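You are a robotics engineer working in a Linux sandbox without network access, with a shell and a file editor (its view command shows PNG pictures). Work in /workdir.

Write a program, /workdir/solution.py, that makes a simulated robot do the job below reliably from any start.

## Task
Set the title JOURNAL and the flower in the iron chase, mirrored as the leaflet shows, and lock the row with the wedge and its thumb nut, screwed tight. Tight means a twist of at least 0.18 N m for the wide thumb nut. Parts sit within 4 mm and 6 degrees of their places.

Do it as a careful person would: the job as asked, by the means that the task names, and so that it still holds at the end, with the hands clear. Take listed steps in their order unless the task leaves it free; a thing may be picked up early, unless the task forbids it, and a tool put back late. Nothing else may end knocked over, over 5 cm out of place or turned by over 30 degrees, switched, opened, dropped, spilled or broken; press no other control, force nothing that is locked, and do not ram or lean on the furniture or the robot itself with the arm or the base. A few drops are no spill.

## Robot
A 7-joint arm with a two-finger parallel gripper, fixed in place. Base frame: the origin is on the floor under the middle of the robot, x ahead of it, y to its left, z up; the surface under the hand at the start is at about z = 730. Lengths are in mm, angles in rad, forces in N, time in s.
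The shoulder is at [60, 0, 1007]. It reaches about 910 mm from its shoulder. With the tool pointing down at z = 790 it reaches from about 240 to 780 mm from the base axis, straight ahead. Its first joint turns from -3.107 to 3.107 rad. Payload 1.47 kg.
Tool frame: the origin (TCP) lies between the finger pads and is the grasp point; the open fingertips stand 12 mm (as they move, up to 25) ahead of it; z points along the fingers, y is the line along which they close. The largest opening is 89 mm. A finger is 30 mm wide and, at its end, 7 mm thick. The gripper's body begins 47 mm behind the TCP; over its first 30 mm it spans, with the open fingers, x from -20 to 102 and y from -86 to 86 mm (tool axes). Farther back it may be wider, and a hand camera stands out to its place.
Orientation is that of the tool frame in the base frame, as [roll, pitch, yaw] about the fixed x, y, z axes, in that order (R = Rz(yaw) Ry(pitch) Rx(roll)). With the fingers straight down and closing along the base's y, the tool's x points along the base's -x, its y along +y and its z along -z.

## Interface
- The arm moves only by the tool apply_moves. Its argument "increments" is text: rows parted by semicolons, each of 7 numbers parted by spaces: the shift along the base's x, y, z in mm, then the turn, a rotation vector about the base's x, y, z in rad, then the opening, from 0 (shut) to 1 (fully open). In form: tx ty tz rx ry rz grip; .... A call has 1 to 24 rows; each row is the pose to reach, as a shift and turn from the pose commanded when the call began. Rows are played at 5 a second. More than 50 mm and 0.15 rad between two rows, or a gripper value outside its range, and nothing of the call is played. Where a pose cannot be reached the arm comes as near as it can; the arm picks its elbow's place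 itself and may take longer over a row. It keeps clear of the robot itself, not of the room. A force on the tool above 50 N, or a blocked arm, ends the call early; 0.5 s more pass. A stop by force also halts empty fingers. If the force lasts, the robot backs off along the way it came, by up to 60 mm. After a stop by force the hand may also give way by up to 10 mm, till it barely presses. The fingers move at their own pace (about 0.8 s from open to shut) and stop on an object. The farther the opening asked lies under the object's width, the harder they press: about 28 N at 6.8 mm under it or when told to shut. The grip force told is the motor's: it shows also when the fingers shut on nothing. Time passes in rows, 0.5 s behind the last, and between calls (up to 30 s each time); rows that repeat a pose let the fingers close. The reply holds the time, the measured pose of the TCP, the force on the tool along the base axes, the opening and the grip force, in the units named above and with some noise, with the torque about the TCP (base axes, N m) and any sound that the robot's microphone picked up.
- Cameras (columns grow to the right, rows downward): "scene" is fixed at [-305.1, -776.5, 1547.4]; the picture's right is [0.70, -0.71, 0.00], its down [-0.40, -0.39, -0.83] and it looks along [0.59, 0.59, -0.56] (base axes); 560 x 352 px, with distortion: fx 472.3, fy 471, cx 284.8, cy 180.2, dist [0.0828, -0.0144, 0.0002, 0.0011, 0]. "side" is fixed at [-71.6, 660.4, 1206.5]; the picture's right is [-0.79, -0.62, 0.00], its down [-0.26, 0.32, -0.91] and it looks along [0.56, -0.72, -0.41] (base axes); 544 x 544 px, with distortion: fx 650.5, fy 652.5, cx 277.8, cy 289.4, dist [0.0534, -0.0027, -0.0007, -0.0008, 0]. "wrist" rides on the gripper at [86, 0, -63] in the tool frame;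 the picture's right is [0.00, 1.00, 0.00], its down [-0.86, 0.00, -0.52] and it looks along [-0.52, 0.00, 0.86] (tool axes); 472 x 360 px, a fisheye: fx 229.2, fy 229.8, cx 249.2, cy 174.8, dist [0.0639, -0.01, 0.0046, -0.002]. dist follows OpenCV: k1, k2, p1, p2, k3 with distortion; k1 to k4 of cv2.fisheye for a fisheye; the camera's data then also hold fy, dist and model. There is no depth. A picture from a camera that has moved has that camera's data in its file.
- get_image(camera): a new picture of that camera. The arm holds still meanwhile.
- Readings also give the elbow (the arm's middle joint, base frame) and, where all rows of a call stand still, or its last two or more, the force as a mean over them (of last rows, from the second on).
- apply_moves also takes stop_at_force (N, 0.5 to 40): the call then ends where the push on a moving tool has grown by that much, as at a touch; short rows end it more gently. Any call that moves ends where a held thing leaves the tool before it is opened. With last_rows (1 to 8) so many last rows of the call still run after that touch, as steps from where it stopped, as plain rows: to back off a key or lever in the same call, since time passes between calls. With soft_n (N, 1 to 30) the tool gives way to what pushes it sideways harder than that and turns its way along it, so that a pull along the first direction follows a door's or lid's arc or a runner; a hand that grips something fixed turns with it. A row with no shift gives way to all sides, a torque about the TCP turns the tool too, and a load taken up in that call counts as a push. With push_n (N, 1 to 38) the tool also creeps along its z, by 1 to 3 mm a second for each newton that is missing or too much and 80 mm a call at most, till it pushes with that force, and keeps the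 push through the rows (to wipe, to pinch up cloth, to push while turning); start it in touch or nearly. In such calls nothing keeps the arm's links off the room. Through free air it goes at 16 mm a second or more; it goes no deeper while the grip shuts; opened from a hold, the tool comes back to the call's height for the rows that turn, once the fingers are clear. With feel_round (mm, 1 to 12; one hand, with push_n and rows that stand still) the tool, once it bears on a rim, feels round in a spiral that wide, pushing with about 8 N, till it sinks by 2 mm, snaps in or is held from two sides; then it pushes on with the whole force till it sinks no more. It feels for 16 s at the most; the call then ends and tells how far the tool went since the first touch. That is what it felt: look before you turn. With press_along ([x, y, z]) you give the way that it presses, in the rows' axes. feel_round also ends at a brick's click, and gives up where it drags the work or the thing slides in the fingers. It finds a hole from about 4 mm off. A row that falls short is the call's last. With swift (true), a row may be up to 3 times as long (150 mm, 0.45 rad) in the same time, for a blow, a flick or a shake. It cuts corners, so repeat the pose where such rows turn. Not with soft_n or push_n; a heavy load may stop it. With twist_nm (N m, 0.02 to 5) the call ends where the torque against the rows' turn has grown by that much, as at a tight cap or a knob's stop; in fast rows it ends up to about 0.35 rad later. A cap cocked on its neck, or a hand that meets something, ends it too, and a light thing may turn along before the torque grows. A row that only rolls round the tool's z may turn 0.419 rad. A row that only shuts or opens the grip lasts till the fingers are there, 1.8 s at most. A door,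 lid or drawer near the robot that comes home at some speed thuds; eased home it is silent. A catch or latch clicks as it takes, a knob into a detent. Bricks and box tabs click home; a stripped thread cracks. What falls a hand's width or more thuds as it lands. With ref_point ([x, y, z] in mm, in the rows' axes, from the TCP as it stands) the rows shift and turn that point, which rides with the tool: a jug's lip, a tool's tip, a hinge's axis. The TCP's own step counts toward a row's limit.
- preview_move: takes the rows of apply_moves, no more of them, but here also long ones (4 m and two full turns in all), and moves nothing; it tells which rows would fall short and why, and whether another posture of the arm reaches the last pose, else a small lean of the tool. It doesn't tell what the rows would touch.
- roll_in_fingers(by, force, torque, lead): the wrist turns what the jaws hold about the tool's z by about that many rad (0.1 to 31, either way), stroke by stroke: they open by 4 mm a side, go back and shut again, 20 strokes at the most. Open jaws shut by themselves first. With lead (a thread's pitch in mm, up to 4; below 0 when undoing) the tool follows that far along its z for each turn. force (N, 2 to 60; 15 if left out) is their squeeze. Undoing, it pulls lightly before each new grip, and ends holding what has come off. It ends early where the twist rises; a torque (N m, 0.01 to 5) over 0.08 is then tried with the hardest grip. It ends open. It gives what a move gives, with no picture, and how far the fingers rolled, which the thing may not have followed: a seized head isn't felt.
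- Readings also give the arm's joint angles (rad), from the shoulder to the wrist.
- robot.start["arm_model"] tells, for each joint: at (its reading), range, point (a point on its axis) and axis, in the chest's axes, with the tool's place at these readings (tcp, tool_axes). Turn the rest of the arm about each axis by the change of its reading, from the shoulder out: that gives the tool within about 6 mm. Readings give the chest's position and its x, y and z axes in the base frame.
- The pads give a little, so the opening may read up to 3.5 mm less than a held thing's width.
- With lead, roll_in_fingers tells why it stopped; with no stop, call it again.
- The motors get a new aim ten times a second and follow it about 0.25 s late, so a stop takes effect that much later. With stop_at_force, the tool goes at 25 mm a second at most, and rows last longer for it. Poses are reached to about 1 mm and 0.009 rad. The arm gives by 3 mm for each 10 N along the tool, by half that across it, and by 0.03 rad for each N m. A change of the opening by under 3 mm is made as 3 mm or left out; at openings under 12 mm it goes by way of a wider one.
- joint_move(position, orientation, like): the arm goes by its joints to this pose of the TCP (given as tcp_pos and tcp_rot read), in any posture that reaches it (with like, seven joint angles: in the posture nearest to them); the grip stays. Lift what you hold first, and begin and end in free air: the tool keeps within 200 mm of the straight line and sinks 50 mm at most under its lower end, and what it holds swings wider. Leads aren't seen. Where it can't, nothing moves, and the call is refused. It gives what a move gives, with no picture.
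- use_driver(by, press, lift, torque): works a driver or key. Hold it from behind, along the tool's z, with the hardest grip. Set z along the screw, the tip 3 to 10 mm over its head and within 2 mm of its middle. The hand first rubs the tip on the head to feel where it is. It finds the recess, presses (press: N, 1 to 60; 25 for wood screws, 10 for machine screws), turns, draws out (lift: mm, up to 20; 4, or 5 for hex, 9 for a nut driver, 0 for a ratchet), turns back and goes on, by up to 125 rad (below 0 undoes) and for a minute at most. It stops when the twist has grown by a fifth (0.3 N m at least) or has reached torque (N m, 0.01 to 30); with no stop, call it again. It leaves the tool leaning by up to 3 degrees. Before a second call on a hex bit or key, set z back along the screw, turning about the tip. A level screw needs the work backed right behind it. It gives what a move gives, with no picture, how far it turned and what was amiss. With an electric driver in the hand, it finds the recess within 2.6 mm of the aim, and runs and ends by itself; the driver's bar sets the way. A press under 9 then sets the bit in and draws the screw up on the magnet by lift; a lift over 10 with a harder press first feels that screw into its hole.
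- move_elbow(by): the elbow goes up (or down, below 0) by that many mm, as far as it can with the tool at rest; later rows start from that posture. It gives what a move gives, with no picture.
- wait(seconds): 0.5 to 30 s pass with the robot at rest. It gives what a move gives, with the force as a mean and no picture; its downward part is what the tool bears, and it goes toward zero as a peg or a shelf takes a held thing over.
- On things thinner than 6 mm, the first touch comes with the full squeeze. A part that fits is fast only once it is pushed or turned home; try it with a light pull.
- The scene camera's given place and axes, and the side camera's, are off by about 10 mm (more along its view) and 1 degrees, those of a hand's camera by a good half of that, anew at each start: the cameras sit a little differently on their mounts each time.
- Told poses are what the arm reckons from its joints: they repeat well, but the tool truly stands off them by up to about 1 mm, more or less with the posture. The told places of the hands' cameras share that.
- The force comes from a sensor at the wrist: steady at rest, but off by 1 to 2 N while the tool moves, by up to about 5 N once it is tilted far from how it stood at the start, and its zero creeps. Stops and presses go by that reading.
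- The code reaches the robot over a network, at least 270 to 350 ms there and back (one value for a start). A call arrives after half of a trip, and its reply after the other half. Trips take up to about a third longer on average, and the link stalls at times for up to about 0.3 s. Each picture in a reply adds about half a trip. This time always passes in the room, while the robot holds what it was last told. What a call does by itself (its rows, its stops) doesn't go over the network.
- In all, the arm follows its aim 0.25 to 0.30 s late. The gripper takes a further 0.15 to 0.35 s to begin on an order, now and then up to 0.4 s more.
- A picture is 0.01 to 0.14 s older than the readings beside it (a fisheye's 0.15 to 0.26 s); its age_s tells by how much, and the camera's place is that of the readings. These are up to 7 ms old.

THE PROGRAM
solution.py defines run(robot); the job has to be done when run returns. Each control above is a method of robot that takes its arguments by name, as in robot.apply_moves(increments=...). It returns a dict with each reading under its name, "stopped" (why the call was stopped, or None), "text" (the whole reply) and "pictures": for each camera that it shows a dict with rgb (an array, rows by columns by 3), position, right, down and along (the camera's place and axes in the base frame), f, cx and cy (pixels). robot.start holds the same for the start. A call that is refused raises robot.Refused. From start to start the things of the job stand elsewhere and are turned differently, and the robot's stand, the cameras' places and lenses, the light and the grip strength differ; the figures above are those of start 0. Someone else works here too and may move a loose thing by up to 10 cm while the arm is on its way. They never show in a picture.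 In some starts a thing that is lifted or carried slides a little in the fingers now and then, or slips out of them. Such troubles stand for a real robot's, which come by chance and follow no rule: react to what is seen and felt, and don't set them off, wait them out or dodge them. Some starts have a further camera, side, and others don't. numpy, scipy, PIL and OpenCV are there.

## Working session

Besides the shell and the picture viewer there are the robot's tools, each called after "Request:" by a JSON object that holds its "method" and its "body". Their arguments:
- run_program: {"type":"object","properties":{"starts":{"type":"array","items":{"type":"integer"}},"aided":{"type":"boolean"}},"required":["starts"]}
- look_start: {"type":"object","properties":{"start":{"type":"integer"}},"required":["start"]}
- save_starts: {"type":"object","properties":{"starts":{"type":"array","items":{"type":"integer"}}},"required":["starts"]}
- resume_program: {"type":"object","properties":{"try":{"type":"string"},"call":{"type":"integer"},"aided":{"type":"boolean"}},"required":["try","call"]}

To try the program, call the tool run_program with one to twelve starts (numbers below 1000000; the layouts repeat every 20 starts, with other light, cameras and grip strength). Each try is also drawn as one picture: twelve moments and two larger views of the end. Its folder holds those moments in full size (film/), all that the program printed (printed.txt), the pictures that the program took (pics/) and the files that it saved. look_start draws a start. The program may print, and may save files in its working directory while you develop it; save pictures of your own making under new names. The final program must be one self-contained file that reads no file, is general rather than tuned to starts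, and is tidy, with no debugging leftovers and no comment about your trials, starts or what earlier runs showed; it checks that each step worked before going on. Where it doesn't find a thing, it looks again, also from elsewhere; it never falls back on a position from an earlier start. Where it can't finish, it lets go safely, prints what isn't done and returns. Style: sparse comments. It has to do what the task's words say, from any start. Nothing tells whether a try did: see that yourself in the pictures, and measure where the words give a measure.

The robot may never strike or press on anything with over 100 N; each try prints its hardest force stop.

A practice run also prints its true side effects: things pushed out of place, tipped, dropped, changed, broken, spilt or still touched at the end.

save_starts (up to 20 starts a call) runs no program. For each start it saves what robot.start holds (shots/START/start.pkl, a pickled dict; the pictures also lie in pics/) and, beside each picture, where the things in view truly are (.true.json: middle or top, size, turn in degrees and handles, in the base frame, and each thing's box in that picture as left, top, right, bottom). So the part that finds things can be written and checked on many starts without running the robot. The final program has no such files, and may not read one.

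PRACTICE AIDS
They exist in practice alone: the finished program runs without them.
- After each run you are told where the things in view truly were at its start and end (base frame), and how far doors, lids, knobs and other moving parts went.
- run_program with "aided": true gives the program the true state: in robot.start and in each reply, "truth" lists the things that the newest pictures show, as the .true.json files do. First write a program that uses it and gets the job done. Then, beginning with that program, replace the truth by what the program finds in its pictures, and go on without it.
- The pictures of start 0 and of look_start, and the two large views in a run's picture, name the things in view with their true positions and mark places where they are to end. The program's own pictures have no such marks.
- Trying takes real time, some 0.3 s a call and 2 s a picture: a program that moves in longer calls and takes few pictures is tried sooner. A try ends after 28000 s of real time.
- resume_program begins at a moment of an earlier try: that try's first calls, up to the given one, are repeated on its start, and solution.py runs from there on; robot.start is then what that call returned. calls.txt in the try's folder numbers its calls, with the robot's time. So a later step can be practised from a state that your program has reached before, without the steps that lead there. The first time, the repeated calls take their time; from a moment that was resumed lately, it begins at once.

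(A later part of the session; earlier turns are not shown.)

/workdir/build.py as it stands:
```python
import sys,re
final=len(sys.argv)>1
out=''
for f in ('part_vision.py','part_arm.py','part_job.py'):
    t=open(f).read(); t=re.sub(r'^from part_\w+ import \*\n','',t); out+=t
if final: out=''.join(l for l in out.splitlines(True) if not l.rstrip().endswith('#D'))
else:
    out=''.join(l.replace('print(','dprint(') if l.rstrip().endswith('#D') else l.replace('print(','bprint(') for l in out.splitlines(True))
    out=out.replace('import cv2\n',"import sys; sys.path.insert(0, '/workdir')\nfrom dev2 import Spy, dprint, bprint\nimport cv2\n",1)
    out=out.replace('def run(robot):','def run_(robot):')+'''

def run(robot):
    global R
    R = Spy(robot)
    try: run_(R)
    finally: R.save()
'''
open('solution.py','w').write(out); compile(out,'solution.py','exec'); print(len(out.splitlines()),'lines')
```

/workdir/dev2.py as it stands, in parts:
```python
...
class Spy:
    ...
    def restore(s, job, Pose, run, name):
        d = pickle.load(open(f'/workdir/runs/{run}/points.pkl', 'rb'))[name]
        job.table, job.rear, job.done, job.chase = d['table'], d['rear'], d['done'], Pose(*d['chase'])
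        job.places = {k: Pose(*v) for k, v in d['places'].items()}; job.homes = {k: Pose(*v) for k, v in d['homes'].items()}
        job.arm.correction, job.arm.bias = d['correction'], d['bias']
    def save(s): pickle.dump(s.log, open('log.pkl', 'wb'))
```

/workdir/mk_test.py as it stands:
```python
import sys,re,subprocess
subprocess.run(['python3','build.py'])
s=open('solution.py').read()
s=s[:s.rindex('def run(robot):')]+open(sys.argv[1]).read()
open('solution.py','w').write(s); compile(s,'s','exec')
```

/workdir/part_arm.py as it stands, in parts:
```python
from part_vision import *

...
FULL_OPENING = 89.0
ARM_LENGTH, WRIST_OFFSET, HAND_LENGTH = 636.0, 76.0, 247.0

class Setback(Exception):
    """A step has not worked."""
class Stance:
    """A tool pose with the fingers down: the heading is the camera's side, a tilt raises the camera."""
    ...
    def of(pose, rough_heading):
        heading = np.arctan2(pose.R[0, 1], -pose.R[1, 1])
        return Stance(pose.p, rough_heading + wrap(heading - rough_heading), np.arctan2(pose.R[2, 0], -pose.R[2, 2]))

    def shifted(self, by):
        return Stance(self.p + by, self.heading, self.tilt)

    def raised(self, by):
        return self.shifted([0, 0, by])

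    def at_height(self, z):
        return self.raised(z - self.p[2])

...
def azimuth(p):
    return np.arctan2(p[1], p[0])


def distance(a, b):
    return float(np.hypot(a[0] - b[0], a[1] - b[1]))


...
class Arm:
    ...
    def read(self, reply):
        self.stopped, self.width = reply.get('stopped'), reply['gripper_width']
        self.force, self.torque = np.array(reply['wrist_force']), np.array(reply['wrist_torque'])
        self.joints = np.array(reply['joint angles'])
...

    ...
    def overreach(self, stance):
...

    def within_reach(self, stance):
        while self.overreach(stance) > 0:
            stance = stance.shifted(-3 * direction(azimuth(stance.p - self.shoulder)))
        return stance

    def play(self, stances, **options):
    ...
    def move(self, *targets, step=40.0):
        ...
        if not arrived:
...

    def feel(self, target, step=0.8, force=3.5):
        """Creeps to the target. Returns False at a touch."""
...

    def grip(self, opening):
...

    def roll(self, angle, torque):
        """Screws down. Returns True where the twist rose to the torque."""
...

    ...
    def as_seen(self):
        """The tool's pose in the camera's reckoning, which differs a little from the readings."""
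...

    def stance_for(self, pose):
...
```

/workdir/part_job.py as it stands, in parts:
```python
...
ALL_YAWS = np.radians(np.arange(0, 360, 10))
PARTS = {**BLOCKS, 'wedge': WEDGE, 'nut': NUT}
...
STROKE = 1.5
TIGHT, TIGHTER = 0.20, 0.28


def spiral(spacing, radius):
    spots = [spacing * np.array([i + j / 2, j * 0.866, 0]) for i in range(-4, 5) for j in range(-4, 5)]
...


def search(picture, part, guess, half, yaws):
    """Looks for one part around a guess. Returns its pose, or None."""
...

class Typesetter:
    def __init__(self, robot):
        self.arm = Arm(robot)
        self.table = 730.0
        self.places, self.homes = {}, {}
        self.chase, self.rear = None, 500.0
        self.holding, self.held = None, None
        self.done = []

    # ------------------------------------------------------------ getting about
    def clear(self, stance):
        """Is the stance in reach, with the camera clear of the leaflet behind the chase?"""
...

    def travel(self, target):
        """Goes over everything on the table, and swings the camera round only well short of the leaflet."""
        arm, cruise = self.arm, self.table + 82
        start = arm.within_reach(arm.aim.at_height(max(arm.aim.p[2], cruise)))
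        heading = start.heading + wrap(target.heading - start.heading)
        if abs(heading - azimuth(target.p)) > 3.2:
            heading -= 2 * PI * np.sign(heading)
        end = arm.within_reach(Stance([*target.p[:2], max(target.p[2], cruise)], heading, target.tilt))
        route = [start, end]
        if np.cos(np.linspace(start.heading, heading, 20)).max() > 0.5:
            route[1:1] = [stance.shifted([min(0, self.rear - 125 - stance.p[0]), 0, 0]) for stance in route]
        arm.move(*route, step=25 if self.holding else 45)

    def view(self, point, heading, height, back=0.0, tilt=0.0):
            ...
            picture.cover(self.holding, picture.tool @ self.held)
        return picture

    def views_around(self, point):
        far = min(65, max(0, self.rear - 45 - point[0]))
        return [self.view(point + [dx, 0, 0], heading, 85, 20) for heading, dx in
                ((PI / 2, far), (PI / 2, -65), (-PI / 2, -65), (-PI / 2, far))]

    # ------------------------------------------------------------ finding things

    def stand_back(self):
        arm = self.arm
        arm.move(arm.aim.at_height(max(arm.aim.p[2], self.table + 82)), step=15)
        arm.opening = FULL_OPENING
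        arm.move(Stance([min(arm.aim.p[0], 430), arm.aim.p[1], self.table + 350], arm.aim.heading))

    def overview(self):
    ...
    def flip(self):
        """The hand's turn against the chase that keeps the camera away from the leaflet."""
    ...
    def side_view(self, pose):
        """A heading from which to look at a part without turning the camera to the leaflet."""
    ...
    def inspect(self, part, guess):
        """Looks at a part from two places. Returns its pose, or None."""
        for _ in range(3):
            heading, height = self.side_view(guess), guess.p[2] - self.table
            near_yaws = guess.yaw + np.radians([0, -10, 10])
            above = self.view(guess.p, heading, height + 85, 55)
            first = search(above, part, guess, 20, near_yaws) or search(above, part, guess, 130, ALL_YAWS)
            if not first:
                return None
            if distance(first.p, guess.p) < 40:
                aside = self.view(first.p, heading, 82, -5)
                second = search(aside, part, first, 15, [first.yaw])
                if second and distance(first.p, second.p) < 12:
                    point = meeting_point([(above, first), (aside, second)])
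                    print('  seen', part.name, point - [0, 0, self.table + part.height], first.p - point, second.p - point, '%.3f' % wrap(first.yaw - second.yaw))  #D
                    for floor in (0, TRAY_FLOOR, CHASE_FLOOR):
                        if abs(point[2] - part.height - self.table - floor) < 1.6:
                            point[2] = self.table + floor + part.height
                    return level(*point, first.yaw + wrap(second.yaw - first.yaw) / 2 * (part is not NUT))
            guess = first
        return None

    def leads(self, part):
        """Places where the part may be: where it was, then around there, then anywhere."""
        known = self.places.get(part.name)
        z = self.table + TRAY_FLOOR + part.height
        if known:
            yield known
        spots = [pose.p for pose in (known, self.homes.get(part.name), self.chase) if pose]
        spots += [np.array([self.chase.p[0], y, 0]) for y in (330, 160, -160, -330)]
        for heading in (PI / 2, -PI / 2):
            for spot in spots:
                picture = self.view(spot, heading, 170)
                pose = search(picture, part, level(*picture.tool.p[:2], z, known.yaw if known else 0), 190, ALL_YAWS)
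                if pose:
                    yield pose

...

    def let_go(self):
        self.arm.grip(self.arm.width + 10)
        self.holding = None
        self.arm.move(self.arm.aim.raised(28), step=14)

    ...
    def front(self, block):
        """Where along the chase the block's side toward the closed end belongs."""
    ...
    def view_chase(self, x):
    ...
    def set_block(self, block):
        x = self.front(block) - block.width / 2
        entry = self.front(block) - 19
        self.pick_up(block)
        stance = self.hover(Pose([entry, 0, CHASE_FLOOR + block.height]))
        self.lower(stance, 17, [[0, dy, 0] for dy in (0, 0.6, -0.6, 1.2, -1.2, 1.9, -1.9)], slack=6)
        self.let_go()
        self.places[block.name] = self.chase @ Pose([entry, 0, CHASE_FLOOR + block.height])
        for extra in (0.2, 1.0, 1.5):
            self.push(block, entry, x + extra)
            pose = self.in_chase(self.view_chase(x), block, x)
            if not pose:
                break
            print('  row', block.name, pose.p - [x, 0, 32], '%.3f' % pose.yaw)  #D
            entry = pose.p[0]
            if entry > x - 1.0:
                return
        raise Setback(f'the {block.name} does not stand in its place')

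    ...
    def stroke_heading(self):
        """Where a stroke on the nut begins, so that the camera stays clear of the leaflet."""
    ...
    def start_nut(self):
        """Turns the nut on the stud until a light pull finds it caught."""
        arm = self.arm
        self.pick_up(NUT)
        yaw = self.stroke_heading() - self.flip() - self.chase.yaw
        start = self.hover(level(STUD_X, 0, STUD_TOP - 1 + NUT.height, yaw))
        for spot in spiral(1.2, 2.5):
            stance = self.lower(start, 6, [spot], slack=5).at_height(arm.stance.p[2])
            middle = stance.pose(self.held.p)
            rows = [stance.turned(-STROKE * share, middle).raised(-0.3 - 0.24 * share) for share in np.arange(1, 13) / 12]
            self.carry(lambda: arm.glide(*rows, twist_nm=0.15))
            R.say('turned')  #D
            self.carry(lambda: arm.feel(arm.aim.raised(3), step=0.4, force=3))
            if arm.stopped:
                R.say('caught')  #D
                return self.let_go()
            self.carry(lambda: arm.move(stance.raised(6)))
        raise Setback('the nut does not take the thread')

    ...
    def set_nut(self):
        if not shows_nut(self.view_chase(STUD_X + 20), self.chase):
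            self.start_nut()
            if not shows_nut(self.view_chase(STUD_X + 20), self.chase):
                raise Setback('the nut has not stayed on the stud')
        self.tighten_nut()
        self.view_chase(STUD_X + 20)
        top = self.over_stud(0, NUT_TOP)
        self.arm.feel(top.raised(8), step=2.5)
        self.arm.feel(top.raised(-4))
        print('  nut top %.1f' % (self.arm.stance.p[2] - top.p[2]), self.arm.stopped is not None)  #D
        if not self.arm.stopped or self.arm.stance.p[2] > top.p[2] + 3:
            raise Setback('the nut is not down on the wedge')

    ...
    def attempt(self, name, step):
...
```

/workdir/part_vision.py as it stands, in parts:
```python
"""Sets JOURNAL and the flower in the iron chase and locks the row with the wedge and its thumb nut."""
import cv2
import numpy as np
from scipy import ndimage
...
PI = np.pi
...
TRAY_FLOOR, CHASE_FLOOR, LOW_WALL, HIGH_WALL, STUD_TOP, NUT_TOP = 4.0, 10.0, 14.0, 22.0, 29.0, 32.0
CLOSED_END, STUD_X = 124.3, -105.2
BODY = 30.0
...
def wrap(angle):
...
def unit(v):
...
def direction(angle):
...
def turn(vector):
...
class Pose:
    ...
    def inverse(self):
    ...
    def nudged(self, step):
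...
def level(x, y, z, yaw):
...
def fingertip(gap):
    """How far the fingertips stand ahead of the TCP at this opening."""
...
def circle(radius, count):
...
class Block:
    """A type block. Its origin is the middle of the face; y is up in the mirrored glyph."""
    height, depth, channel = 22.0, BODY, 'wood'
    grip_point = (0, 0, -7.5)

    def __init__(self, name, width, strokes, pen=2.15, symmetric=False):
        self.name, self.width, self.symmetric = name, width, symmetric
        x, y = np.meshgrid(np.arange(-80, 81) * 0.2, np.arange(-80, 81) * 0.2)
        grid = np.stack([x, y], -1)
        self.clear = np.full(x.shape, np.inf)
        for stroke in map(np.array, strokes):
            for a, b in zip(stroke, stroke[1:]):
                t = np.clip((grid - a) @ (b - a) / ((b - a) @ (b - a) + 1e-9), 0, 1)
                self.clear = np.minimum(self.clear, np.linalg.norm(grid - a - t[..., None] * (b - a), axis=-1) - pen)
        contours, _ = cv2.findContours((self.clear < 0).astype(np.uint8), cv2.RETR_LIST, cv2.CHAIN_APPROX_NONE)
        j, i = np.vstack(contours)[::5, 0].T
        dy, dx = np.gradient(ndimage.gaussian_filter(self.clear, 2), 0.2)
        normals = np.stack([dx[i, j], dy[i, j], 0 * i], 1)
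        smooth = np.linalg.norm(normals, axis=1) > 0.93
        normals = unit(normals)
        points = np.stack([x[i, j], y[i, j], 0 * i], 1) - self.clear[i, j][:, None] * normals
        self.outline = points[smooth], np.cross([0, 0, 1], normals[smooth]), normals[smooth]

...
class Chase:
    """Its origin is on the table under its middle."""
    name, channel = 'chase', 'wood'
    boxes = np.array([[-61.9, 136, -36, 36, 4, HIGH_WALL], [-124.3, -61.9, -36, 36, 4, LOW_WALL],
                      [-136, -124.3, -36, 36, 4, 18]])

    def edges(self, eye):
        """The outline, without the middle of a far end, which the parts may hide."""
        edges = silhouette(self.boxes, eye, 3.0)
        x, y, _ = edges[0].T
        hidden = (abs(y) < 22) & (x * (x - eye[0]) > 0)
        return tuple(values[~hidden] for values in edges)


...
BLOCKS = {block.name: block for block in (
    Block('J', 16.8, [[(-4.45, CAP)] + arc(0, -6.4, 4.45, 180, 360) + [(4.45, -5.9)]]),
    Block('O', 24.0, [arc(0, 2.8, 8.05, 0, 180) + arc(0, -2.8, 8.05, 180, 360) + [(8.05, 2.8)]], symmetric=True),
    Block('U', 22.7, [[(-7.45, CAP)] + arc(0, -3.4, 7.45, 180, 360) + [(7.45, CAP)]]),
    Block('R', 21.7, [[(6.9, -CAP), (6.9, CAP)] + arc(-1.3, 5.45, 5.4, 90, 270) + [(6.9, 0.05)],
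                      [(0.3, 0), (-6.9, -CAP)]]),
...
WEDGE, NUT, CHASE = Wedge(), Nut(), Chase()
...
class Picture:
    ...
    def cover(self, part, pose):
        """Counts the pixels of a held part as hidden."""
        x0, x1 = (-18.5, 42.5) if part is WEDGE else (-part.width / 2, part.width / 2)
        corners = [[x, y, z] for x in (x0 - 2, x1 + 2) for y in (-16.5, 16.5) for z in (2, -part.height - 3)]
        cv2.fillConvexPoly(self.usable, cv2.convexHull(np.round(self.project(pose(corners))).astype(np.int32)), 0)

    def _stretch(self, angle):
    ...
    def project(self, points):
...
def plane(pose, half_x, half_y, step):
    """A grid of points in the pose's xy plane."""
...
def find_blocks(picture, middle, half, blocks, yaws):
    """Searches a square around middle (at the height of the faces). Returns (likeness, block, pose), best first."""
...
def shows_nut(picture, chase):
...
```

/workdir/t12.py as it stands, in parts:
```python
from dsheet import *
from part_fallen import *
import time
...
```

View /workdir/v/a.png

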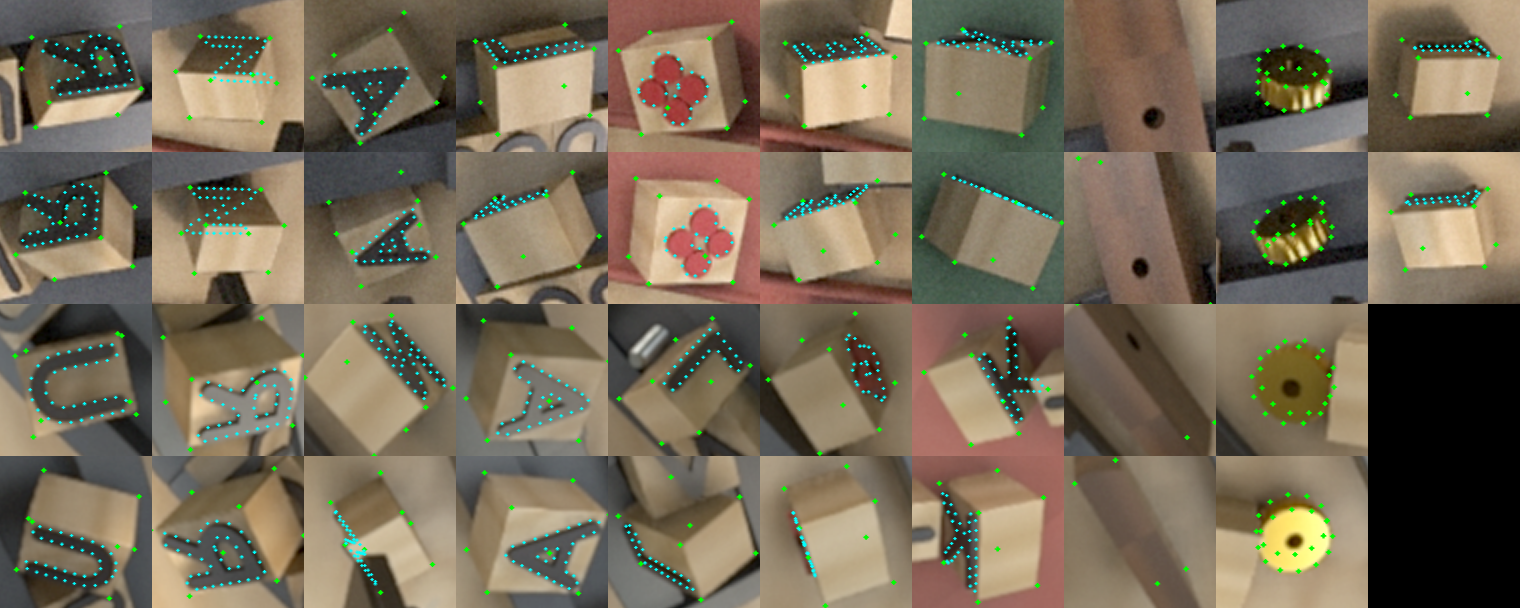

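```bash
cd /workdir && cp part_job.py part_job_v1.py && cp part_vision.py part_vision_v1.py && cat > part_fallen.py <<'E'
from part_vision import *


# ---------------------------------------------------------------- parts in any attitude

CUBE_TURNS = Rotation.create_group('O')


class Solid:
    """A part's body as a prism. Its corners are given from its middle."""

    def __init__(self, part):
        low, high = part.boxes[0].reshape(3, 2).T
        self.middle, self.half = (high + low) / 2, (high - low) / 2
        ring = circle(1, 12)[0] if part is NUT else np.array([[1, 1, 0], [-1, 1, 0], [-1, -1, 0], [1, -1, 0]])
        count, up = len(ring), np.array([0, 0, 1])
        self.corners = np.vstack([ring + up, ring - up]) * self.half
        sides, edges = ring + np.roll(ring, -1, 0), []
        for i, side in enumerate(sides):
            j = (i + 1) % count
            edges += [(i, j, up, side), (i + count, j + count, -up, side), (i, i + count, sides[i - 1], side)]
        self.first, self.second, *self.normals = map(np.array, zip(*edges))

    def agreement(self, picture, field, places, turns):
        """For many poses at once: how well the edges in sight follow those of the picture, from -1 to 1."""
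        pixels = picture.project(places[:, None] + np.einsum('nij,cj->nci', turns, self.corners)) @ [1, 1j]
        eyes = np.einsum('nij,ni->nj', turns, picture.eye - places)
        facing = np.any([eyes @ normals.T > (normals * self.corners[self.first]).sum(1) for normals in self.normals], 0)
        start, span = pixels[:, self.first], pixels[:, self.second] - pixels[:, self.first]
        total = 0
        for share in (0.13, 0.38, 0.62, 0.87):
            spots = start + share * span + (0.5 + 0.5j)
            total = total + field[np.clip(spots.imag, 0, field.shape[0] - 1).astype(int),
                                  np.clip(spots.real, 0, field.shape[1] - 1).astype(int)] / 4
        length = abs(span) + 1e-6
        return -(facing * (total * span.conj() ** 2).real / length).sum(1) / (facing * length).sum(1)


def corners(part, pose):
    solid = Solid(part)
    return pose(solid.middle + solid.corners)


def edge_field(picture):
    """The edges as complex numbers: their strength, up to 1, at twice the angle of their normals."""
    dy, dx = np.gradient(cv2.GaussianBlur(picture.channels['colour'], (0, 0), 0.5), axis=(0, 1))
    slope = dx + 1j * dy
    return (slope ** 2).mean(2) / ((abs(slope) ** 2).mean(2) + 0.022 ** 2) * picture.usable


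def find_solid(pictures, part, middle, half, vacant):
    """Searches above middle for the part's body, with its own middle where vacant allows. Returns a score and the pose."""
    solid, random = Solid(part), np.random.default_rng(0)
    fields = [edge_field(picture) for picture in pictures]
    places = middle + random.uniform([-half, -half, 4], [half, half, 50], (300000, 3))
    places = places[vacant(places)]
    count = len(places)
    angles = random.random((count, 2)) * [PI / 2, 2 * PI]
    angles[::2, 0] = 0
    turns = Rotation.from_euler('xz', angles) * CUBE_TURNS[random.integers(0, 24, count)]

    def rate(places, turns):
        return np.mean([solid.agreement(picture, field, places, turns.as_matrix())
                        for picture, field in zip(pictures, blurred)], 0)

    for blur, rounds, keep in ((3.5, 0, 3000), (3.0, 10, 800), (1.8, 16, 200), (1.0, 30, 40), (0.5, 50, 1)):
        blurred = [ndimage.gaussian_filter(field, blur).astype(np.complex64) for field in fields]
        scores = rate(places, turns)
        for _ in range(rounds):
            step = random.normal(0, blur, (len(places), 6)) * random.uniform(0.2, 1, (len(places), 1))
            new_places, new_turns = places + 0.7 * step[:, :3], turns * Rotation.from_rotvec(0.05 * step[:, 3:])
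            new_scores = rate(new_places, new_turns)
            better = (new_scores > scores) & vacant(new_places)
            places[better], scores[better] = new_places[better], new_scores[better]
            turns = Rotation.from_quat(np.where(better[:, None], new_turns.as_quat(), turns.as_quat()))
        best = np.argsort(-scores)[:keep]
        places, turns = places[best], turns[best]
    return scores.max(), Pose(places[0], turns[0].as_matrix())


def with_face(pictures, part, body):
    """The part's pose from its body's. A block's face is where the glyph shows, or else where nothing can be seen."""
    solid, choices = Solid(part), []
    for cube in CUBE_TURNS.as_matrix():
        sizes = abs(cube.T) @ solid.half
        if abs(sizes - solid.half).max() > 2.3:
            continue
        face = body @ Pose(R=cube) @ Pose([0, 0, sizes[2] + 0.5])
        views = [picture for picture in pictures if unit(picture.eye - face.p) @ face.R[:, 2] > 0.25]
        if part in (WEDGE, NUT):
            evidence = face.R[2, 2]
        elif views:
            points = plane(face, part.width / 2 + 3, 18, 1.0)
            matches = [cv2.matchTemplate(picture.read(picture.channels['wood'], points), part.face(1.1)[1],
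                                         cv2.TM_CCOEFF_NORMED).max() for picture in views]
            evidence = (max(matches) + np.mean(matches)) / 2
        else:
            evidence = 0.5 - 0.02 * face.R[2, 2]
        choices.append((evidence, Pose(body.p - face.R @ solid.middle, face.R)))
    print('  faces', [(round(float(e), 2), round(float(p.R[2, 2]), 1)) for e, p in sorted(choices, key=lambda choice: -choice[0])[:4]])  #D
    return max(choices, key=lambda choice: choice[0])[1]
E
python3 - <<'E'
def edit(f,*pairs):
    t=open(f).read()
    for a,b in pairs:
        assert t.count(a)==1,(t.count(a),a); t=t.replace(a,b)
    open(f,'w').write(t)
edit('build.py',("('part_vision.py','part_arm.py'","('part_vision.py','part_fallen.py','part_arm.py'"))
edit('part_vision.py',
("        self.name, self.width, self.symmetric = name, width, symmetric\n","        self.name, self.width, self.symmetric = name, width, symmetric\n        self.boxes = np.array([[-width / 2, width / 2, -BODY / 2, BODY / 2, -self.height, 0]])\n"),
("""    grip_point = (0, 0, -7.5)

    def edges(self, eye):
        points, tangents, normals = circle(12.4""","""    grip_point = (0, 0, -7.5)
    boxes = np.array([[-12.8, 12.8, -12.8, 12.8, -10, 0]])

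    def edges(self, eye):
        points, tangents, normals = circle(12.4"""),
("""                      [-136, -124.3, -36, 36, 4, 18]])
""","""                      [-136, -124.3, -36, 36, 4, 18]])
    relief = np.array([[-136, 136, -36, 36, 0, CHASE_FLOOR], [CLOSED_END, 136, -36, 36, 0, HIGH_WALL], boxes[2],
                       [-61.9, 136, 15.3, 36, 0, HIGH_WALL], [-61.9, 136, -36, -15.3, 0, HIGH_WALL],
                       [-136, -61.9, 15.3, 36, 0, LOW_WALL], [-136, -61.9, -36, -15.3, 0, LOW_WALL],
                       [STUD_X - 3, STUD_X + 3, -3, 3, 0, STUD_TOP]])
"""),
("""        x0, x1 = (-18.5, 42.5) if part is WEDGE else (-part.width / 2, part.width / 2)
        corners = [[x, y, z] for x in (x0 - 2, x1 + 2) for y in (-16.5, 16.5) for z in (2, -part.height - 3)]
        cv2.fillConvexPoly(self.usable, cv2.convexHull(np.round(self.project(pose(corners))).astype(np.int32)), 0)
""","""        x0, x1 = part.boxes[0, :2]
        hull = [[x, y, z] for x in (x0 - 2, x1 + 2) for y in (-16.5, 16.5) for z in (2, -part.height - 3)]
        cv2.fillConvexPoly(self.usable, cv2.convexHull(np.round(self.project(pose(hull))).astype(np.int32)), 0)
"""))
edit('part_arm.py',("from part_vision import *","from part_fallen import *"),
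("""            stance = stance.shifted(-3 * direction(azimuth(stance.p - self.shoulder)))
        return stance
""","""            stance = stance.shifted(-3 * direction(azimuth(stance.p - self.shoulder)))
        return stance.shifted(max(0, NEAREST - np.hypot(*stance.p[:2])) * direction(azimuth(stance.p)))
"""),
("ARM_LENGTH, WRIST_OFFSET, HAND_LENGTH = 636.0, 76.0, 247.0","ARM_LENGTH, WRIST_OFFSET, HAND_LENGTH, NEAREST = 636.0, 76.0, 247.0, 255.0"))

t=open('part_job.py').read()
a=t.index('    def leads(self, part):'); b=t.index('    def let_go(self):')
t=t[:a]+'''    def find_upright(self, part, spots):
        """Looks around these spots for the part with its face up. Returns its pose, or None."""
        self.arm.opening = 60
        for heading in (PI / 2, -PI / 2):
            for spot in spots:
                picture = self.view(spot, heading, 170)
                guess = level(*picture.tool.p[:2], self.table + TRAY_FLOOR + part.height, -PI / 2)
                lead = search(picture, part, guess, 190, ALL_YAWS)
                pose = lead and self.inspect(part, lead)
                if pose:
                    return pose
        return None

    def find_fallen(self, part, spot):
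        """Looks from all sides for the part's body near a spot. Returns its rough pose, or None."""
        self.arm.opening = FULL_OPENING
        for half in (55, 25):
            far = np.clip(self.rear - 45 - spot[0], 0, 80)
            pictures = [self.view(spot + [dx, 0, 0], heading, 88, 5) for heading, dx in
                        ((PI / 2, far), (PI / 2, -80), (-PI / 2, -80), (-PI / 2, far))]
            floor = np.array([*spot[:2], self.table])
            for picture in pictures[::2]:
                for _, block, pose in find_blocks(picture, floor + [0, 0, TRAY_FLOOR + Block.height], 80, BLOCKS.values(), ALL_YAWS):
                    if block is not part and block.name not in self.done:
                        self.places[block.name] = pose
            score, body = find_solid(pictures, part, floor, half, lambda points: self.headroom(points, part) > 2)
            print('  fallen', part.name, '%.2f' % score, body.p, 'lean %.2f' % body.lean, [R.th.get(part.name, {}).get(k) for k in ('centre', 'tilt')], 'n', R.n)  #D
            if score < 0.5:
                return None
            if distance(body.p, spot) < 15:
                break
            spot = body.p
        return with_face(pictures, part, body)

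    def locate(self, part):
        """Looks where the part was, then around there, then anywhere. Returns its pose and whether that is exact."""
        known = self.places.get(part.name) or self.chase
        everywhere = [known.p, self.chase.p] + [np.array([self.chase.p[0], y, 0]) for y in (330, 160, -160, -330)]
        around = [known.p + spot for spot in spiral(85, 90)]
        looks = [(lambda: self.inspect(part, known), True), (lambda: self.find_fallen(part, around[0]), False),
                 (lambda: self.find_upright(part, everywhere), True)]
        looks += [(lambda spot=spot: self.find_fallen(part, spot), False) for spot in around[1:]]
        for look, exact in looks:
            pose = look()
            if pose:
                self.places[part.name] = pose
                return pose, exact
        raise Setback(f'the {part.name} is not to be found')

    # ------------------------------------------------------------ picking up

    def headroom(self, points, without):
        """How far the points are above the table and what is known to stand on it, but for one part."""
        things = [(pose, PARTS[name].boxes) for name, pose in self.places.items() if name != without.name]
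        ground = np.full(len(points), self.table)
        for pose, boxes in things + [(self.chase, CHASE.relief)]:
            x, y, _ = pose.inverse()(points).T
            for x0, x1, y0, y1, _, top in boxes:
                ground[(x > x0 - 1) & (x < x1 + 1) & (y > y0 - 1) & (y < y1 + 1) & (ground < pose.p[2] + top)] = pose.p[2] + top
        return points[:, 2] - ground

    def grips(self, part, pose, exact):
        """Grips on the part, each with its cost. The cheapest are square, or let the part be stood up."""
        solid = Solid(part)
        middle, top = pose(solid.middle), corners(part, pose)[:, 2].max()
        heights = [pose(part.grip_point)[2]] if exact else [middle[2] - 3]
        heights += list(np.arange(heights[0] + 1.5, top - 3, 1.5))
        spins = np.arange(6) * PI / 6 if part is NUT else [0]
        for spin, axis, side, tilt in product(spins, range(3), (1, -1), TILTS):
            turned = pose.nudged([0, 0, 0, 0, 0, spin])
            across = turned.R[:, axis]
            if abs(across[2]) > 0.55:
                continue
            heading = azimuth(across) + side * PI / 2
            tool = Stance(middle, heading, tilt).pose.R
            up, landing_tilt = landing(part, squared(tool.T @ turned.R, axis))
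            square = exact and axis == 1 and tilt == 0 and (part is NUT or np.cos(heading - pose.yaw - self.flip()) > 0)
            cost = (3 * (1 - up) + 3 * abs(across[2]) + abs(tilt) * (1 if tilt > 0 else 2) + 0.3 * abs(landing_tilt)
                    + 0.2 * (axis != 1) + 0.02 * abs(wrap(heading - self.arm.aim.heading)))
            for offset, z in product((0, 5, -5, 10, -10), heights):
                if part is NUT and axis != 2 and z > middle[2] + 2:
                    continue
                tips = [*(middle + offset * direction(heading))[:2], z]
                suits = square and offset == 0 and z == heights[0]
                yield cost + abs(offset) / 15 + (z - heights[0]) / 6 + 2 * (not suits), (tips, heading, tilt), turned, axis, suits

    def pick_up(self, part):
        """Takes the part in the grip that suits the chase, by way of a handier place if need be."""
        for _ in range(6):
            pose, exact = self.locate(part)
            foot = corners(part, pose)[:, 2].min()
            for _, tips, pose, axis, suits in sorted(self.grips(part, pose, exact), key=lambda grip: grip[0]):
                width = 2 * Solid(part).half[axis]
                stance = Stance(*tips)
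                stance = stance.shifted(-fingertip(width) * stance.pose.R[:, 2])
                hand = stance.pose(hand_points(width))
                if self.clear(stance) and hand[:, 2].min() > foot + 1.5 and self.headroom(hand, part).min() > 1.2:
                    break
            else:
                raise Setback(f'the fingers have no room to take the {part.name}')
            print('  grip', part.name, 'axis', axis, 'suits', suits, np.array(tips[0]) - pose(Solid(part).middle), 'heading %.2f tilt %.2f cost %.2f' % (*tips[1:], _))  #D
            self.grasp(part, pose, stance, axis, 1.4 if exact else 5)
            if suits:
                return
            self.put_aside()
        raise Setback(f'the {part.name} could not be gripped squarely')

    def grasp(self, part, pose, stance, axis, tolerance):
        arm, solid = self.arm, Solid(part)
        width = 2 * solid.half[axis]
        top = corners(part, pose)[:, 2].max()
        depth = top - stance.pose(hand_points(width))[:, 2].min()
        arm.opening = width + 12
        if abs(wrap(stance.heading - arm.aim.heading)) > 0.3 or stance.tilt or top > self.table + 45:
            self.travel(stance.raised(depth + 12))
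            arm.look()
        stance = arm.stance_for(stance.pose)
        arm.move(stance.at_height(arm.aim.p[2]), stance.raised(depth + max(5, self.table + 33 - top)))
        if not arm.feel(stance, step=2.0, force=4):
            if arm.stance.p[2] > stance.p[2] + depth - 5:
                raise Setback(f'the fingers met something beside the {part.name}')
            arm.move(arm.aim.raised(2))
        arm.grip(0)
        R.say('gripped ' + part.name)  #D
        if abs(arm.width - width) > tolerance:
            raise Setback(f'the fingers missed the {part.name}')
        middle = arm.as_seen().inverse()(pose(solid.middle)) * [1, 0, 1]
        square = squared(stance.pose.R.T @ pose.R, axis)
        self.holding, self.held = part, Pose(middle - square @ solid.middle, square)
        self.carry(lambda: arm.move(stance.at_height(max(self.cruise(), stance.p[2] + 25)), step=12))

    def carry(self, motion):
        """Makes a move with the part in hand, and notes where it was lost if it is gone."""
        try:
            motion()
        finally:
            if self.arm.width < 5:
                part, self.holding = self.holding, None
                R.say('LOST ' + part.name); self.arm.look(); print(R.th.get(part.name))  #D
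                lost = self.arm.stance.pose @ self.held
                self.places[part.name] = level(*lost.p[:2], self.table + TRAY_FLOOR + part.height, lost.yaw)
                raise Setback(f'the {part.name} slipped from the fingers')

    def put_aside(self):
        """Sets what the hand holds on a free spot of a tray, face as far up as can be, square to the robot."""
        arm, part = self.arm, self.holding
        up, tilt = landing(part, self.held.R)
        others = [pose.p for name, pose in self.places.items() if name != part.name]
        homes = [pose.p for pose in self.homes.values()]
        spots = [(a + b) / 2 for a, b in combinations_with_replacement(homes, 2) if distance(a, b) < 180]
        choices = []
        for spot, heading in product(spots, (PI / 2, -PI / 2, 0, PI)[:2 if abs(tilt) > 0.1 else 4]):
            stance = Stance(spot, heading, np.clip(tilt, *TILT_RANGE))
            body = corners(part, stance.pose @ self.held)
            stance = stance.shifted([*(spot - body.mean(0))[:2], self.table + TRAY_FLOOR - body[:, 2].min()])
            if self.clear(stance):
                goal = Stance(stance.p, heading, tilt).pose @ self.held
                wrist = stance.pose([0, 0, -HAND_LENGTH])
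                room = min([distance(spot, other) for other in others] + [40 + part.width / 2])
                room += 3 * min(self.headroom(stance.pose(hand_points(arm.width)), part).min(), 0)
                handy = 20 * abs(goal.R[1, 0 if up > 0 else 2]) - 0.3 * max(arm.overreach(Stance(spot, 0).raised(25)) + 70, 0)
                effort = distance(spot, arm.aim.p) + 60 * abs(wrap(heading - arm.aim.heading)) + 2 * abs(wrist[1])
                choices.append((room + handy - effort / 100, goal, stance))
        _, goal, stance = max(choices, key=lambda choice: choice[0])
        print('  aside', part.name, 'up', up, 'tilt %.2f' % tilt, stance.p, 'heading %.2f score %.0f' % (stance.heading, _))  #D
        self.carry(lambda: self.travel(stance))
        stance = Stance.of(stance.pose, arm.aim.heading)
        if arm.feel(stance.raised(7), step=2.0):
            arm.feel(stance.raised(-5))
        self.let_go()
        self.places[part.name] = goal

'''+t[b:]
a=t.index('    def views_around'); b=t.index('    # ------------------------------------------------------------ finding things')
t=t[:a]+t[b:]
open('part_job.py','w').write(t)
edit('part_vision.py',("import cv2\n","from itertools import combinations_with_replacement, product\n\nimport cv2\n"))
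edit('part_job.py',
("TIGHT, TIGHTER = 0.20, 0.28\n","TIGHT, TIGHTER = 0.20, 0.28\nTILTS = np.arange(-8, 9) * 0.07\nTILT_RANGE = -0.35, 0.87\n"),
("class Typesetter:",'''def hand_points(width):
    """Points of the hand, in its own frame, that need room while it closes on a part of this width."""
    tip, inner = fingertip(width), width / 2
    pads = product(np.linspace(-15, 15, 7), np.linspace(inner - 2, inner + 14, 4), [tip])
    rest = [*product((-15, 15), (inner, inner + 19), (tip - 12, tip - 28)), *product((-15, 15), [inner + 35], [tip - 45]),
            *product((-20, 102), (0, 20, 40), [-47])]
    points = np.array([*pads, *rest])
    return np.vstack([points, points * [1, -1, 1]])


def squared(attitude, axis):
    """A part's attitude in the hand once the fingers have shut along this one of its axes."""
    swing = np.cross(attitude[:, axis] * np.sign(attitude[1, axis]), [0, 1, 0])
    return turn(unit(swing) * np.arcsin(np.linalg.norm(swing))) @ attitude


def landing(part, attitude):
    """How far up a held part's face can be laid (1, 0 or -1), and the hand's tilt for that. It may tip over the last bit."""
    x, _, z = attitude[:, abs(attitude[1]).argmin()]
    tilts = np.arctan2(-x, z) + np.arange(-3, 4) * PI / 2
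    choices = []
    for tilt in tilts[abs(tilts - np.clip(tilts, *TILT_RANGE)) < 0.37]:
        up = round(Stance([0, 0, 0], 0, tilt).pose.R[2] @ attitude[:, 2])
        choices.append((up if part.name in BLOCKS else abs(up), tilt))
    return max(choices, key=lambda choice: choice[0] - 0.1 * abs(choice[1]))


class Typesetter:'''),
('''    def travel(self, target):''','''    def cruise(self):
        """The height at which the hand and what it holds pass over everything on the table."""
        hang = corners(self.holding, self.held)[:, 2].max() if self.holding else 0
        return self.table + max(82, hang + 42)

    def travel(self, target):'''),
('''        """Goes over everything on the table, and swings the camera round only well short of the leaflet."""
        arm, cruise = self.arm, self.table + 82''','''        """Goes over the target, and swings the camera round only well short of the leaflet."""
        arm, cruise = self.arm, self.cruise()'''),
("max(arm.aim.p[2], self.table + 82)), step=15)","max(arm.aim.p[2], self.cruise())), step=15)"),
('''        """Looks at a part from two places. Returns its pose, or None."""
''','''        """Looks from two places at a part that stands face up on a tray, the table or the chase. Returns its pose, or None."""
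        self.arm.opening = 60
        guess = level(*guess.p[:2], self.table + TRAY_FLOOR + part.height, guess.yaw)
'''),
('''            heading, height = self.side_view(guess), guess.p[2] - self.table
            near_yaws = guess.yaw + np.radians([0, -10, 10])
            above = self.view(guess.p, heading, height + 85, 55)''','''            heading = self.side_view(guess)
            near_yaws = guess.yaw + np.radians([0, -10, 10])
            above = self.view(guess.p, heading, part.height + 89, 55)'''),
('''                    for floor in (0, TRAY_FLOOR, CHASE_FLOOR):
                        if abs(point[2] - part.height - self.table - floor) < 1.6:
                            point[2] = self.table + floor + part.height
                    return level(*point, first.yaw + wrap(second.yaw - first.yaw) / 2 * (part is not NUT))
''','''                    tops = self.table + part.height + np.array([TRAY_FLOOR, 0, CHASE_FLOOR])
                    yaw = heading if part is NUT else first.yaw + wrap(second.yaw - first.yaw) / 2
                    return next((level(*point[:2], top, yaw) for top in tops if abs(point[2] - top) < 2.9), None)
'''),
('''            entry = pose.p[0]
            if entry''','''            entry, self.places[block.name] = pose.p[0], self.chase @ pose
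            if entry'''),
('''        yaw = self.stroke_heading() - self.flip() - self.chase.yaw
''','''        yaw = self.stroke_heading() - self.chase.yaw + np.arctan2(-self.held.R[1, 0], self.held.R[0, 0])
'''),
('''        if not shows_nut(self.view_chase(STUD_X + 20), self.chase):
            self.start_nut()
            if not shows_nut(self.view_chase(STUD_X + 20), self.chase):
                raise Setback('the nut has not stayed on the stud')
''','''        if not self.nut_is_on:
            self.start_nut()
        self.nut_is_on = shows_nut(self.view_chase(STUD_X + 20), self.chase)
        if not self.nut_is_on:
            raise Setback('the nut has not stayed on the stud')
'''),
('''                R.say('caught')  #D
''','''                R.say('caught')  #D
                self.nut_is_on, self.places['nut'] = True, stance.pose @ self.held
'''),
("        self.done = []\n","        self.done, self.nut_is_on = [], False\n"))
E
python3 build.py && python3 smoke.py 021_start15 100; grep -v track /tmp/smoke/trace.txt | cut -c1-150 | sed -n '8,30p;70,100p'
```

```text
1447 lines
wedge: the fingers missed the wedge
nut: the fingers met something beside the nut
nut: the arm fell short
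nut: the arm fell short
nut: the arm fell short
nut: the arm fell short
Not done: nut, last look
== STEP J n 36
  seen J [ 549.07 -441.59    4.59] [-0.01 -0.11 -0.59] [-0.09 -0.43 -0.59] 0.001
  grip J axis 1 suits True [0.  0.  3.5] heading 1.55 tilt 0.00 cost 0.00
44 gripped J t 0.0 p [np.float64(551.0), np.float64(-442.7), np.float64(771.9)] [np.float64(-3.14), np.float64(0.0), np.float64(1.557)] F [0.0, 0.0, 0
  held J [-0.    0.   -0.27] lean 0.002 share 0.47 [0.   0.   0.17 0.   0.   0.  ] n 48 None
  lower 0 left -5.2 [0. 0. 0.]
  pushed J True short 0.0
  row J [-0.08 -0.07  0.  ] 0.004
== STEP O n 61
  seen O [548.61 197.15   4.55] [-0.05 -0.09 -0.55] [-0.14 -0.38 -0.55] 0.016
  grip O axis 1 suits True [0.  0.  3.5] heading 1.35 tilt 0.00 cost 0.00
69 gripped O t 0.0 p [np.float64(549.9), np.float64(195.4), np.float64(772.7)] [np.float64(-3.141), np.float64(0.0), np.float64(1.352)] F [0.0, 0.0, 0
  held O [-0.    0.    0.18] lean 0.002 share 0.41 [0.   0.   0.16 0.   0.   0.  ] n 73 None
  lower 0 left -4.9 [0. 0. 0.]
  pushed O False short -0.0
  row O [ 0.14 -0.66  0.  ] -0.007
== STEP U n 86
  seen U [ 417.83 -315.34    5.17] [ 0.15 -0.22 -1.17] [-0.35 -0.86 -1.17] 0.004
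  grip U axis 1 suits True [0.  0.  3.5] heading 1.52 tilt 0.00 cost 0.00
94 gripped U t 0.0 p [np.float64(419.7), np.float64(-317.7), np.float64(772.4)] [np.float64(-3.141), np.float64(0.0), np.float64(1.528)] F [0.0, 0.0, 
  held U [0.   0.   0.33] lean 0.003 share 0.42 [0.   0.   0.13 0.   0.   0.  ] n 98 None
  lower 0 left -5.2 [0. 0. 0.]
  pushed U True short -0.0
  pushed flower False short -0.0
  row flower [ 0.46 -0.07  0.  ] -0.002
== STEP wedge n 239
  seen wedge [421.83 302.31   3.07] [0.25 0.14 0.93] [-0.02  0.63  0.93] -0.001
  grip wedge axis 1 suits True [0. 0. 0.] heading 1.43 tilt 0.00 cost 0.00
248 gripped wedge t 0.0 p [np.float64(420.6), np.float64(290.9), np.float64(762.4)] [np.float64(3.138), np.float64(0.001), np.float64(1.429)] F [0.0, 
wedge: the fingers missed the wedge
248 SETBACK t 0.0 p [np.float64(420.6), np.float64(290.9), np.float64(762.4)] [np.float64(3.138), np.float64(0.001), np.float64(1.429)] F [0.0, 0.0, 0
  seen wedge [421.83 302.31   3.07] [0.25 0.14 0.93] [-0.02  0.63  0.93] -0.001
  grip wedge axis 1 suits True [0. 0. 0.] heading 1.43 tilt 0.00 cost 0.00
257 gripped wedge t 0.0 p [np.float64(421.9), np.float64(288.9), np.float64(764.7)] [np.float64(3.138), np.float64(0.002), np.float64(1.431)] F [0.0, 
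  held wedge [-0.    0.    0.77] lean 0.005 share 0.35 [0.   0.   0.27 0.   0.   0.  ] n 261 None
  lower 0 left -3.7 [0. 0. 0.]
  wedge left -3.7 [0. 0. 0.]
== STEP nut n 269
  seen nut [ 413.67 -417.72    3.7 ] [-0.04 -0.06  0.3 ] [-0.01 -0.2   0.3 ] -0.000
  grip nut axis 1 suits True [ 0.   0.  -2.5] heading -1.57 tilt 0.00 cost 0.00
276 gripped nut t 0.0 p [np.float64(414.6), np.float64(-420.8), np.float64(759.7)] [np.float64(3.138), np.float64(0.001), np.float64(-1.57)] F [0.0, 0
  held nut [-0.   -0.   -0.27] lean 0.004 share 0.29 [0.   0.   0.29 0.   0.   0.  ] n 280 None
  lower 0 left -3.7 [0. 0. 0.]
284 turned t 0.0 p [np.float64(398.8), np.float64(-50.8), np.float64(779.6)] [np.float64(-3.138), np.float64(-0.0), np.float64(1.07)] F [0.0, 0.0, 0.0
285 caught t 0.0 p [np.float64(398.8), np.float64(-50.8), np.float64(782.6)] [np.float64(-3.138), np.float64(-0.0), np.float64(1.07)] F [0.0, 0.0, 0.0
nut: the fingers met something beside the nut
294 SETBACK t 0.0 p [np.float64(401.4), np.float64(-50.6), np.float64(778.5)] [np.float64(-3.138), np.float64(0.002), np.float64(2.57)] F [0.0, 0.0, 0
nut: the arm fell short
298 SETBACK t 0.0 p [np.float64(424.9), np.float64(-40.5), np.float64(825.4)] [np.float64(-3.14), np.float64(0.002), np.float64(0.25)] F [0.0, 0.0, 0.
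nut: the arm fell short
305 SETBACK t 0.0 p [np.float64(424.9), np.float64(-40.5), np.float64(825.5)] [np.float64(-3.14), np.float64(0.002), np.float64(0.251)] F [0.0, 0.0, 0
nut: the arm fell short
312 SETBACK t 0.0 p [np.float64(424.9), np.float64(-40.5), np.float64(825.4)] [np.float64(-3.14), np.float64(0.002), np.float64(0.251)] F [0.0, 0.0, 0
nut: the arm fell short
```

```bash
cd /workdir && cat > r9.py <<'E'
def run(robot):
    global R
    R = Spy(robot); job = Typesetter(R); R.restore(job, Pose, '023_start9', 'U')
    for n in 'JO': job.places[n] = job.chase @ Pose([job.front(BLOCKS[n]) - BLOCKS[n].width / 2, 0, 32])
    job.places['U'] = level(604, 26, job.table + 26, 0.15)
    try: print(job.attempt('U', lambda: job.set_block(BLOCKS['U'])))
    finally: R.save()
E
python3 mk_test.py r9.py
```

```text
1447 lines
```

Request:
{"method": "resume_program", "body": {"try": "023_start9", "call": 99, "aided": true}}

```text
start 9: the program ran to its end; ended at 439 s after 73 calls; force stops 0; side effects: none; picture: runs/026_start9/film.png
truly, at the start (base frame, mm): iron type chase middle [541.0, 17.0, 744.0], turned 9.0 degrees; letter j block middle [624.0, -276.0, 746.0], turned -87.0 degrees; letter o block middle [594.0, 296.0, 746.0], turned -101.0 degrees; letter u block middle [483.0, -160.0, 746.0], turned -88.0 degrees; letter r block middle [608.0, 411.0, 746.0], turned -99.0 degrees; letter n block middle [623.0, -160.0, 746.0], turned -86.0 degrees; letter a block middle [553.0, -160.0, 746.0], turned -87.0 degrees; letter l block middle [538.0, 419.0, 746.0], turned -101.0 degrees; flower ornament block middle [525.0, 304.0, 746.0], turned -95.0 degrees; dark wooden wedge middle [464.0, 386.0, 740.0], turned -97.0 degrees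; wide thumb nut middle [484.0, -258.0, 739.0], turned -90.0 degrees; red type tray middle [553.0, -218.0, 734.0], turned -90.0 degrees; letter t block middle [623.0, -218.0, 746.0], turned -86.0 degrees; letter k block middle [554.0, -276.0, 746.0], turned -87.0 degrees; typesetting leaflet middle [809.0, 82.0, 863.0], turned -93.0 degrees
truly, at the end (base frame, mm): iron type chase middle [541.0, 17.0, 744.0], turned 9.0 degrees; letter j block middle [655.0, 35.0, 752.0], turned 9.0 degrees; letter o block middle [635.0, 31.0, 752.0], turned 9.0 degrees; letter u block middle [612.0, 28.0, 752.0], turned 9.0 degrees; letter r block middle [608.0, 411.0, 746.0], turned -99.0 degrees; letter n block middle [623.0, -160.0, 746.0], turned -86.0 degrees; letter a block middle [553.0, -160.0, 746.0], turned -87.0 degrees; letter l block middle [538.0, 419.0, 746.0], turned -101.0 degrees; flower ornament block middle [525.0, 304.0, 746.0], turned -95.0 degrees; dark wooden wedge middle [464.0, 386.0, 740.0], turned -97.0 degrees; wide thumb nut middle [484.0, -258.0, 739.0], turned -90.0 degrees; typesetting leaflet middle [809.0, 82.0, 863.0], turned -93.0 degrees; letter t block middle [623.0, -218.0, 746.0], turned -86.0 degrees; red type tray middle [553.0, -218.0, 734.0], turned -90.0 degrees; letter k block middle [554.0, -276.0, 746.0], turned -87.0 degrees; letter e block middle [601.0, 353.0, 746.0], turned -99.0 degrees
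True
```

```bash
cd /workdir && cat > tr.sh <<'E'
#!/bin/bash
# short view of a trace
grep -vE '^  (track|held|pushed|proof)|^cal|^stock|^chase' runs/$1/trace.txt | sed -E "s/ F \[.*\] w / w /; s/ j7.*//" | cut -c1-170
E
chmod +x tr.sh; ./tr.sh 026_start9
```

```text
  fallen U 0.87 [594.97  27.59 759.17] lean 0.70 [[595.0, 30.0, 757.0], 138] n 12
  faces [(0.52, -0.8), (0.52, -0.8), (0.24, 0.0), (0.23, 0.8)]
  grip U axis 0 suits False [ 0.  0. -3.] heading -4.56 tilt 0.00 cost 5.56
18 gripped U t 305.7 p [595.8, 27.8, 781.0] [3.138, 0.0, 1.723] w 22.8 27.7
  aside U up 0 tilt 0.87 [ 517.55 -192.63  764.29] heading -1.57 score 67
  fallen U 0.75 [ 516.69 -211.52  749.44] lean 1.55 [[517.0, -211.0, 749.0], 90] n 37
  faces [(0.91, 0.0), (0.68, 0.0), (0.31, -0.0), (0.29, -0.0)]
  grip U axis 0 suits False [ 0.  0. -3.] heading -1.56 tilt -0.35 cost 3.30
42 gripped U t 367.7 p [517.6, -219.9, 770.1] [3.14, 0.351, -1.56] w 22.8 27.7
  aside U up 1 tilt 1.20 [ 517.55 -193.04  765.8 ] heading -1.57 score 51
  seen U [ 516.95 -206.56    3.58] [ 0.12 -0.1   0.42] [-0.11 -0.31  0.42] -0.001
  grip U axis 1 suits True [0.  0.  3.5] heading 0.01 tilt 0.00 cost 0.03
57 gripped U t 401.4 p [517.4, -206.2, 775.2] [3.137, 0.002, 0.002] w 29.9 28.0
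  lower 0 left 0.2 [0.1 0.2 0.4]
  row U [-0.09 -0.25  0.  ] 0.010
```

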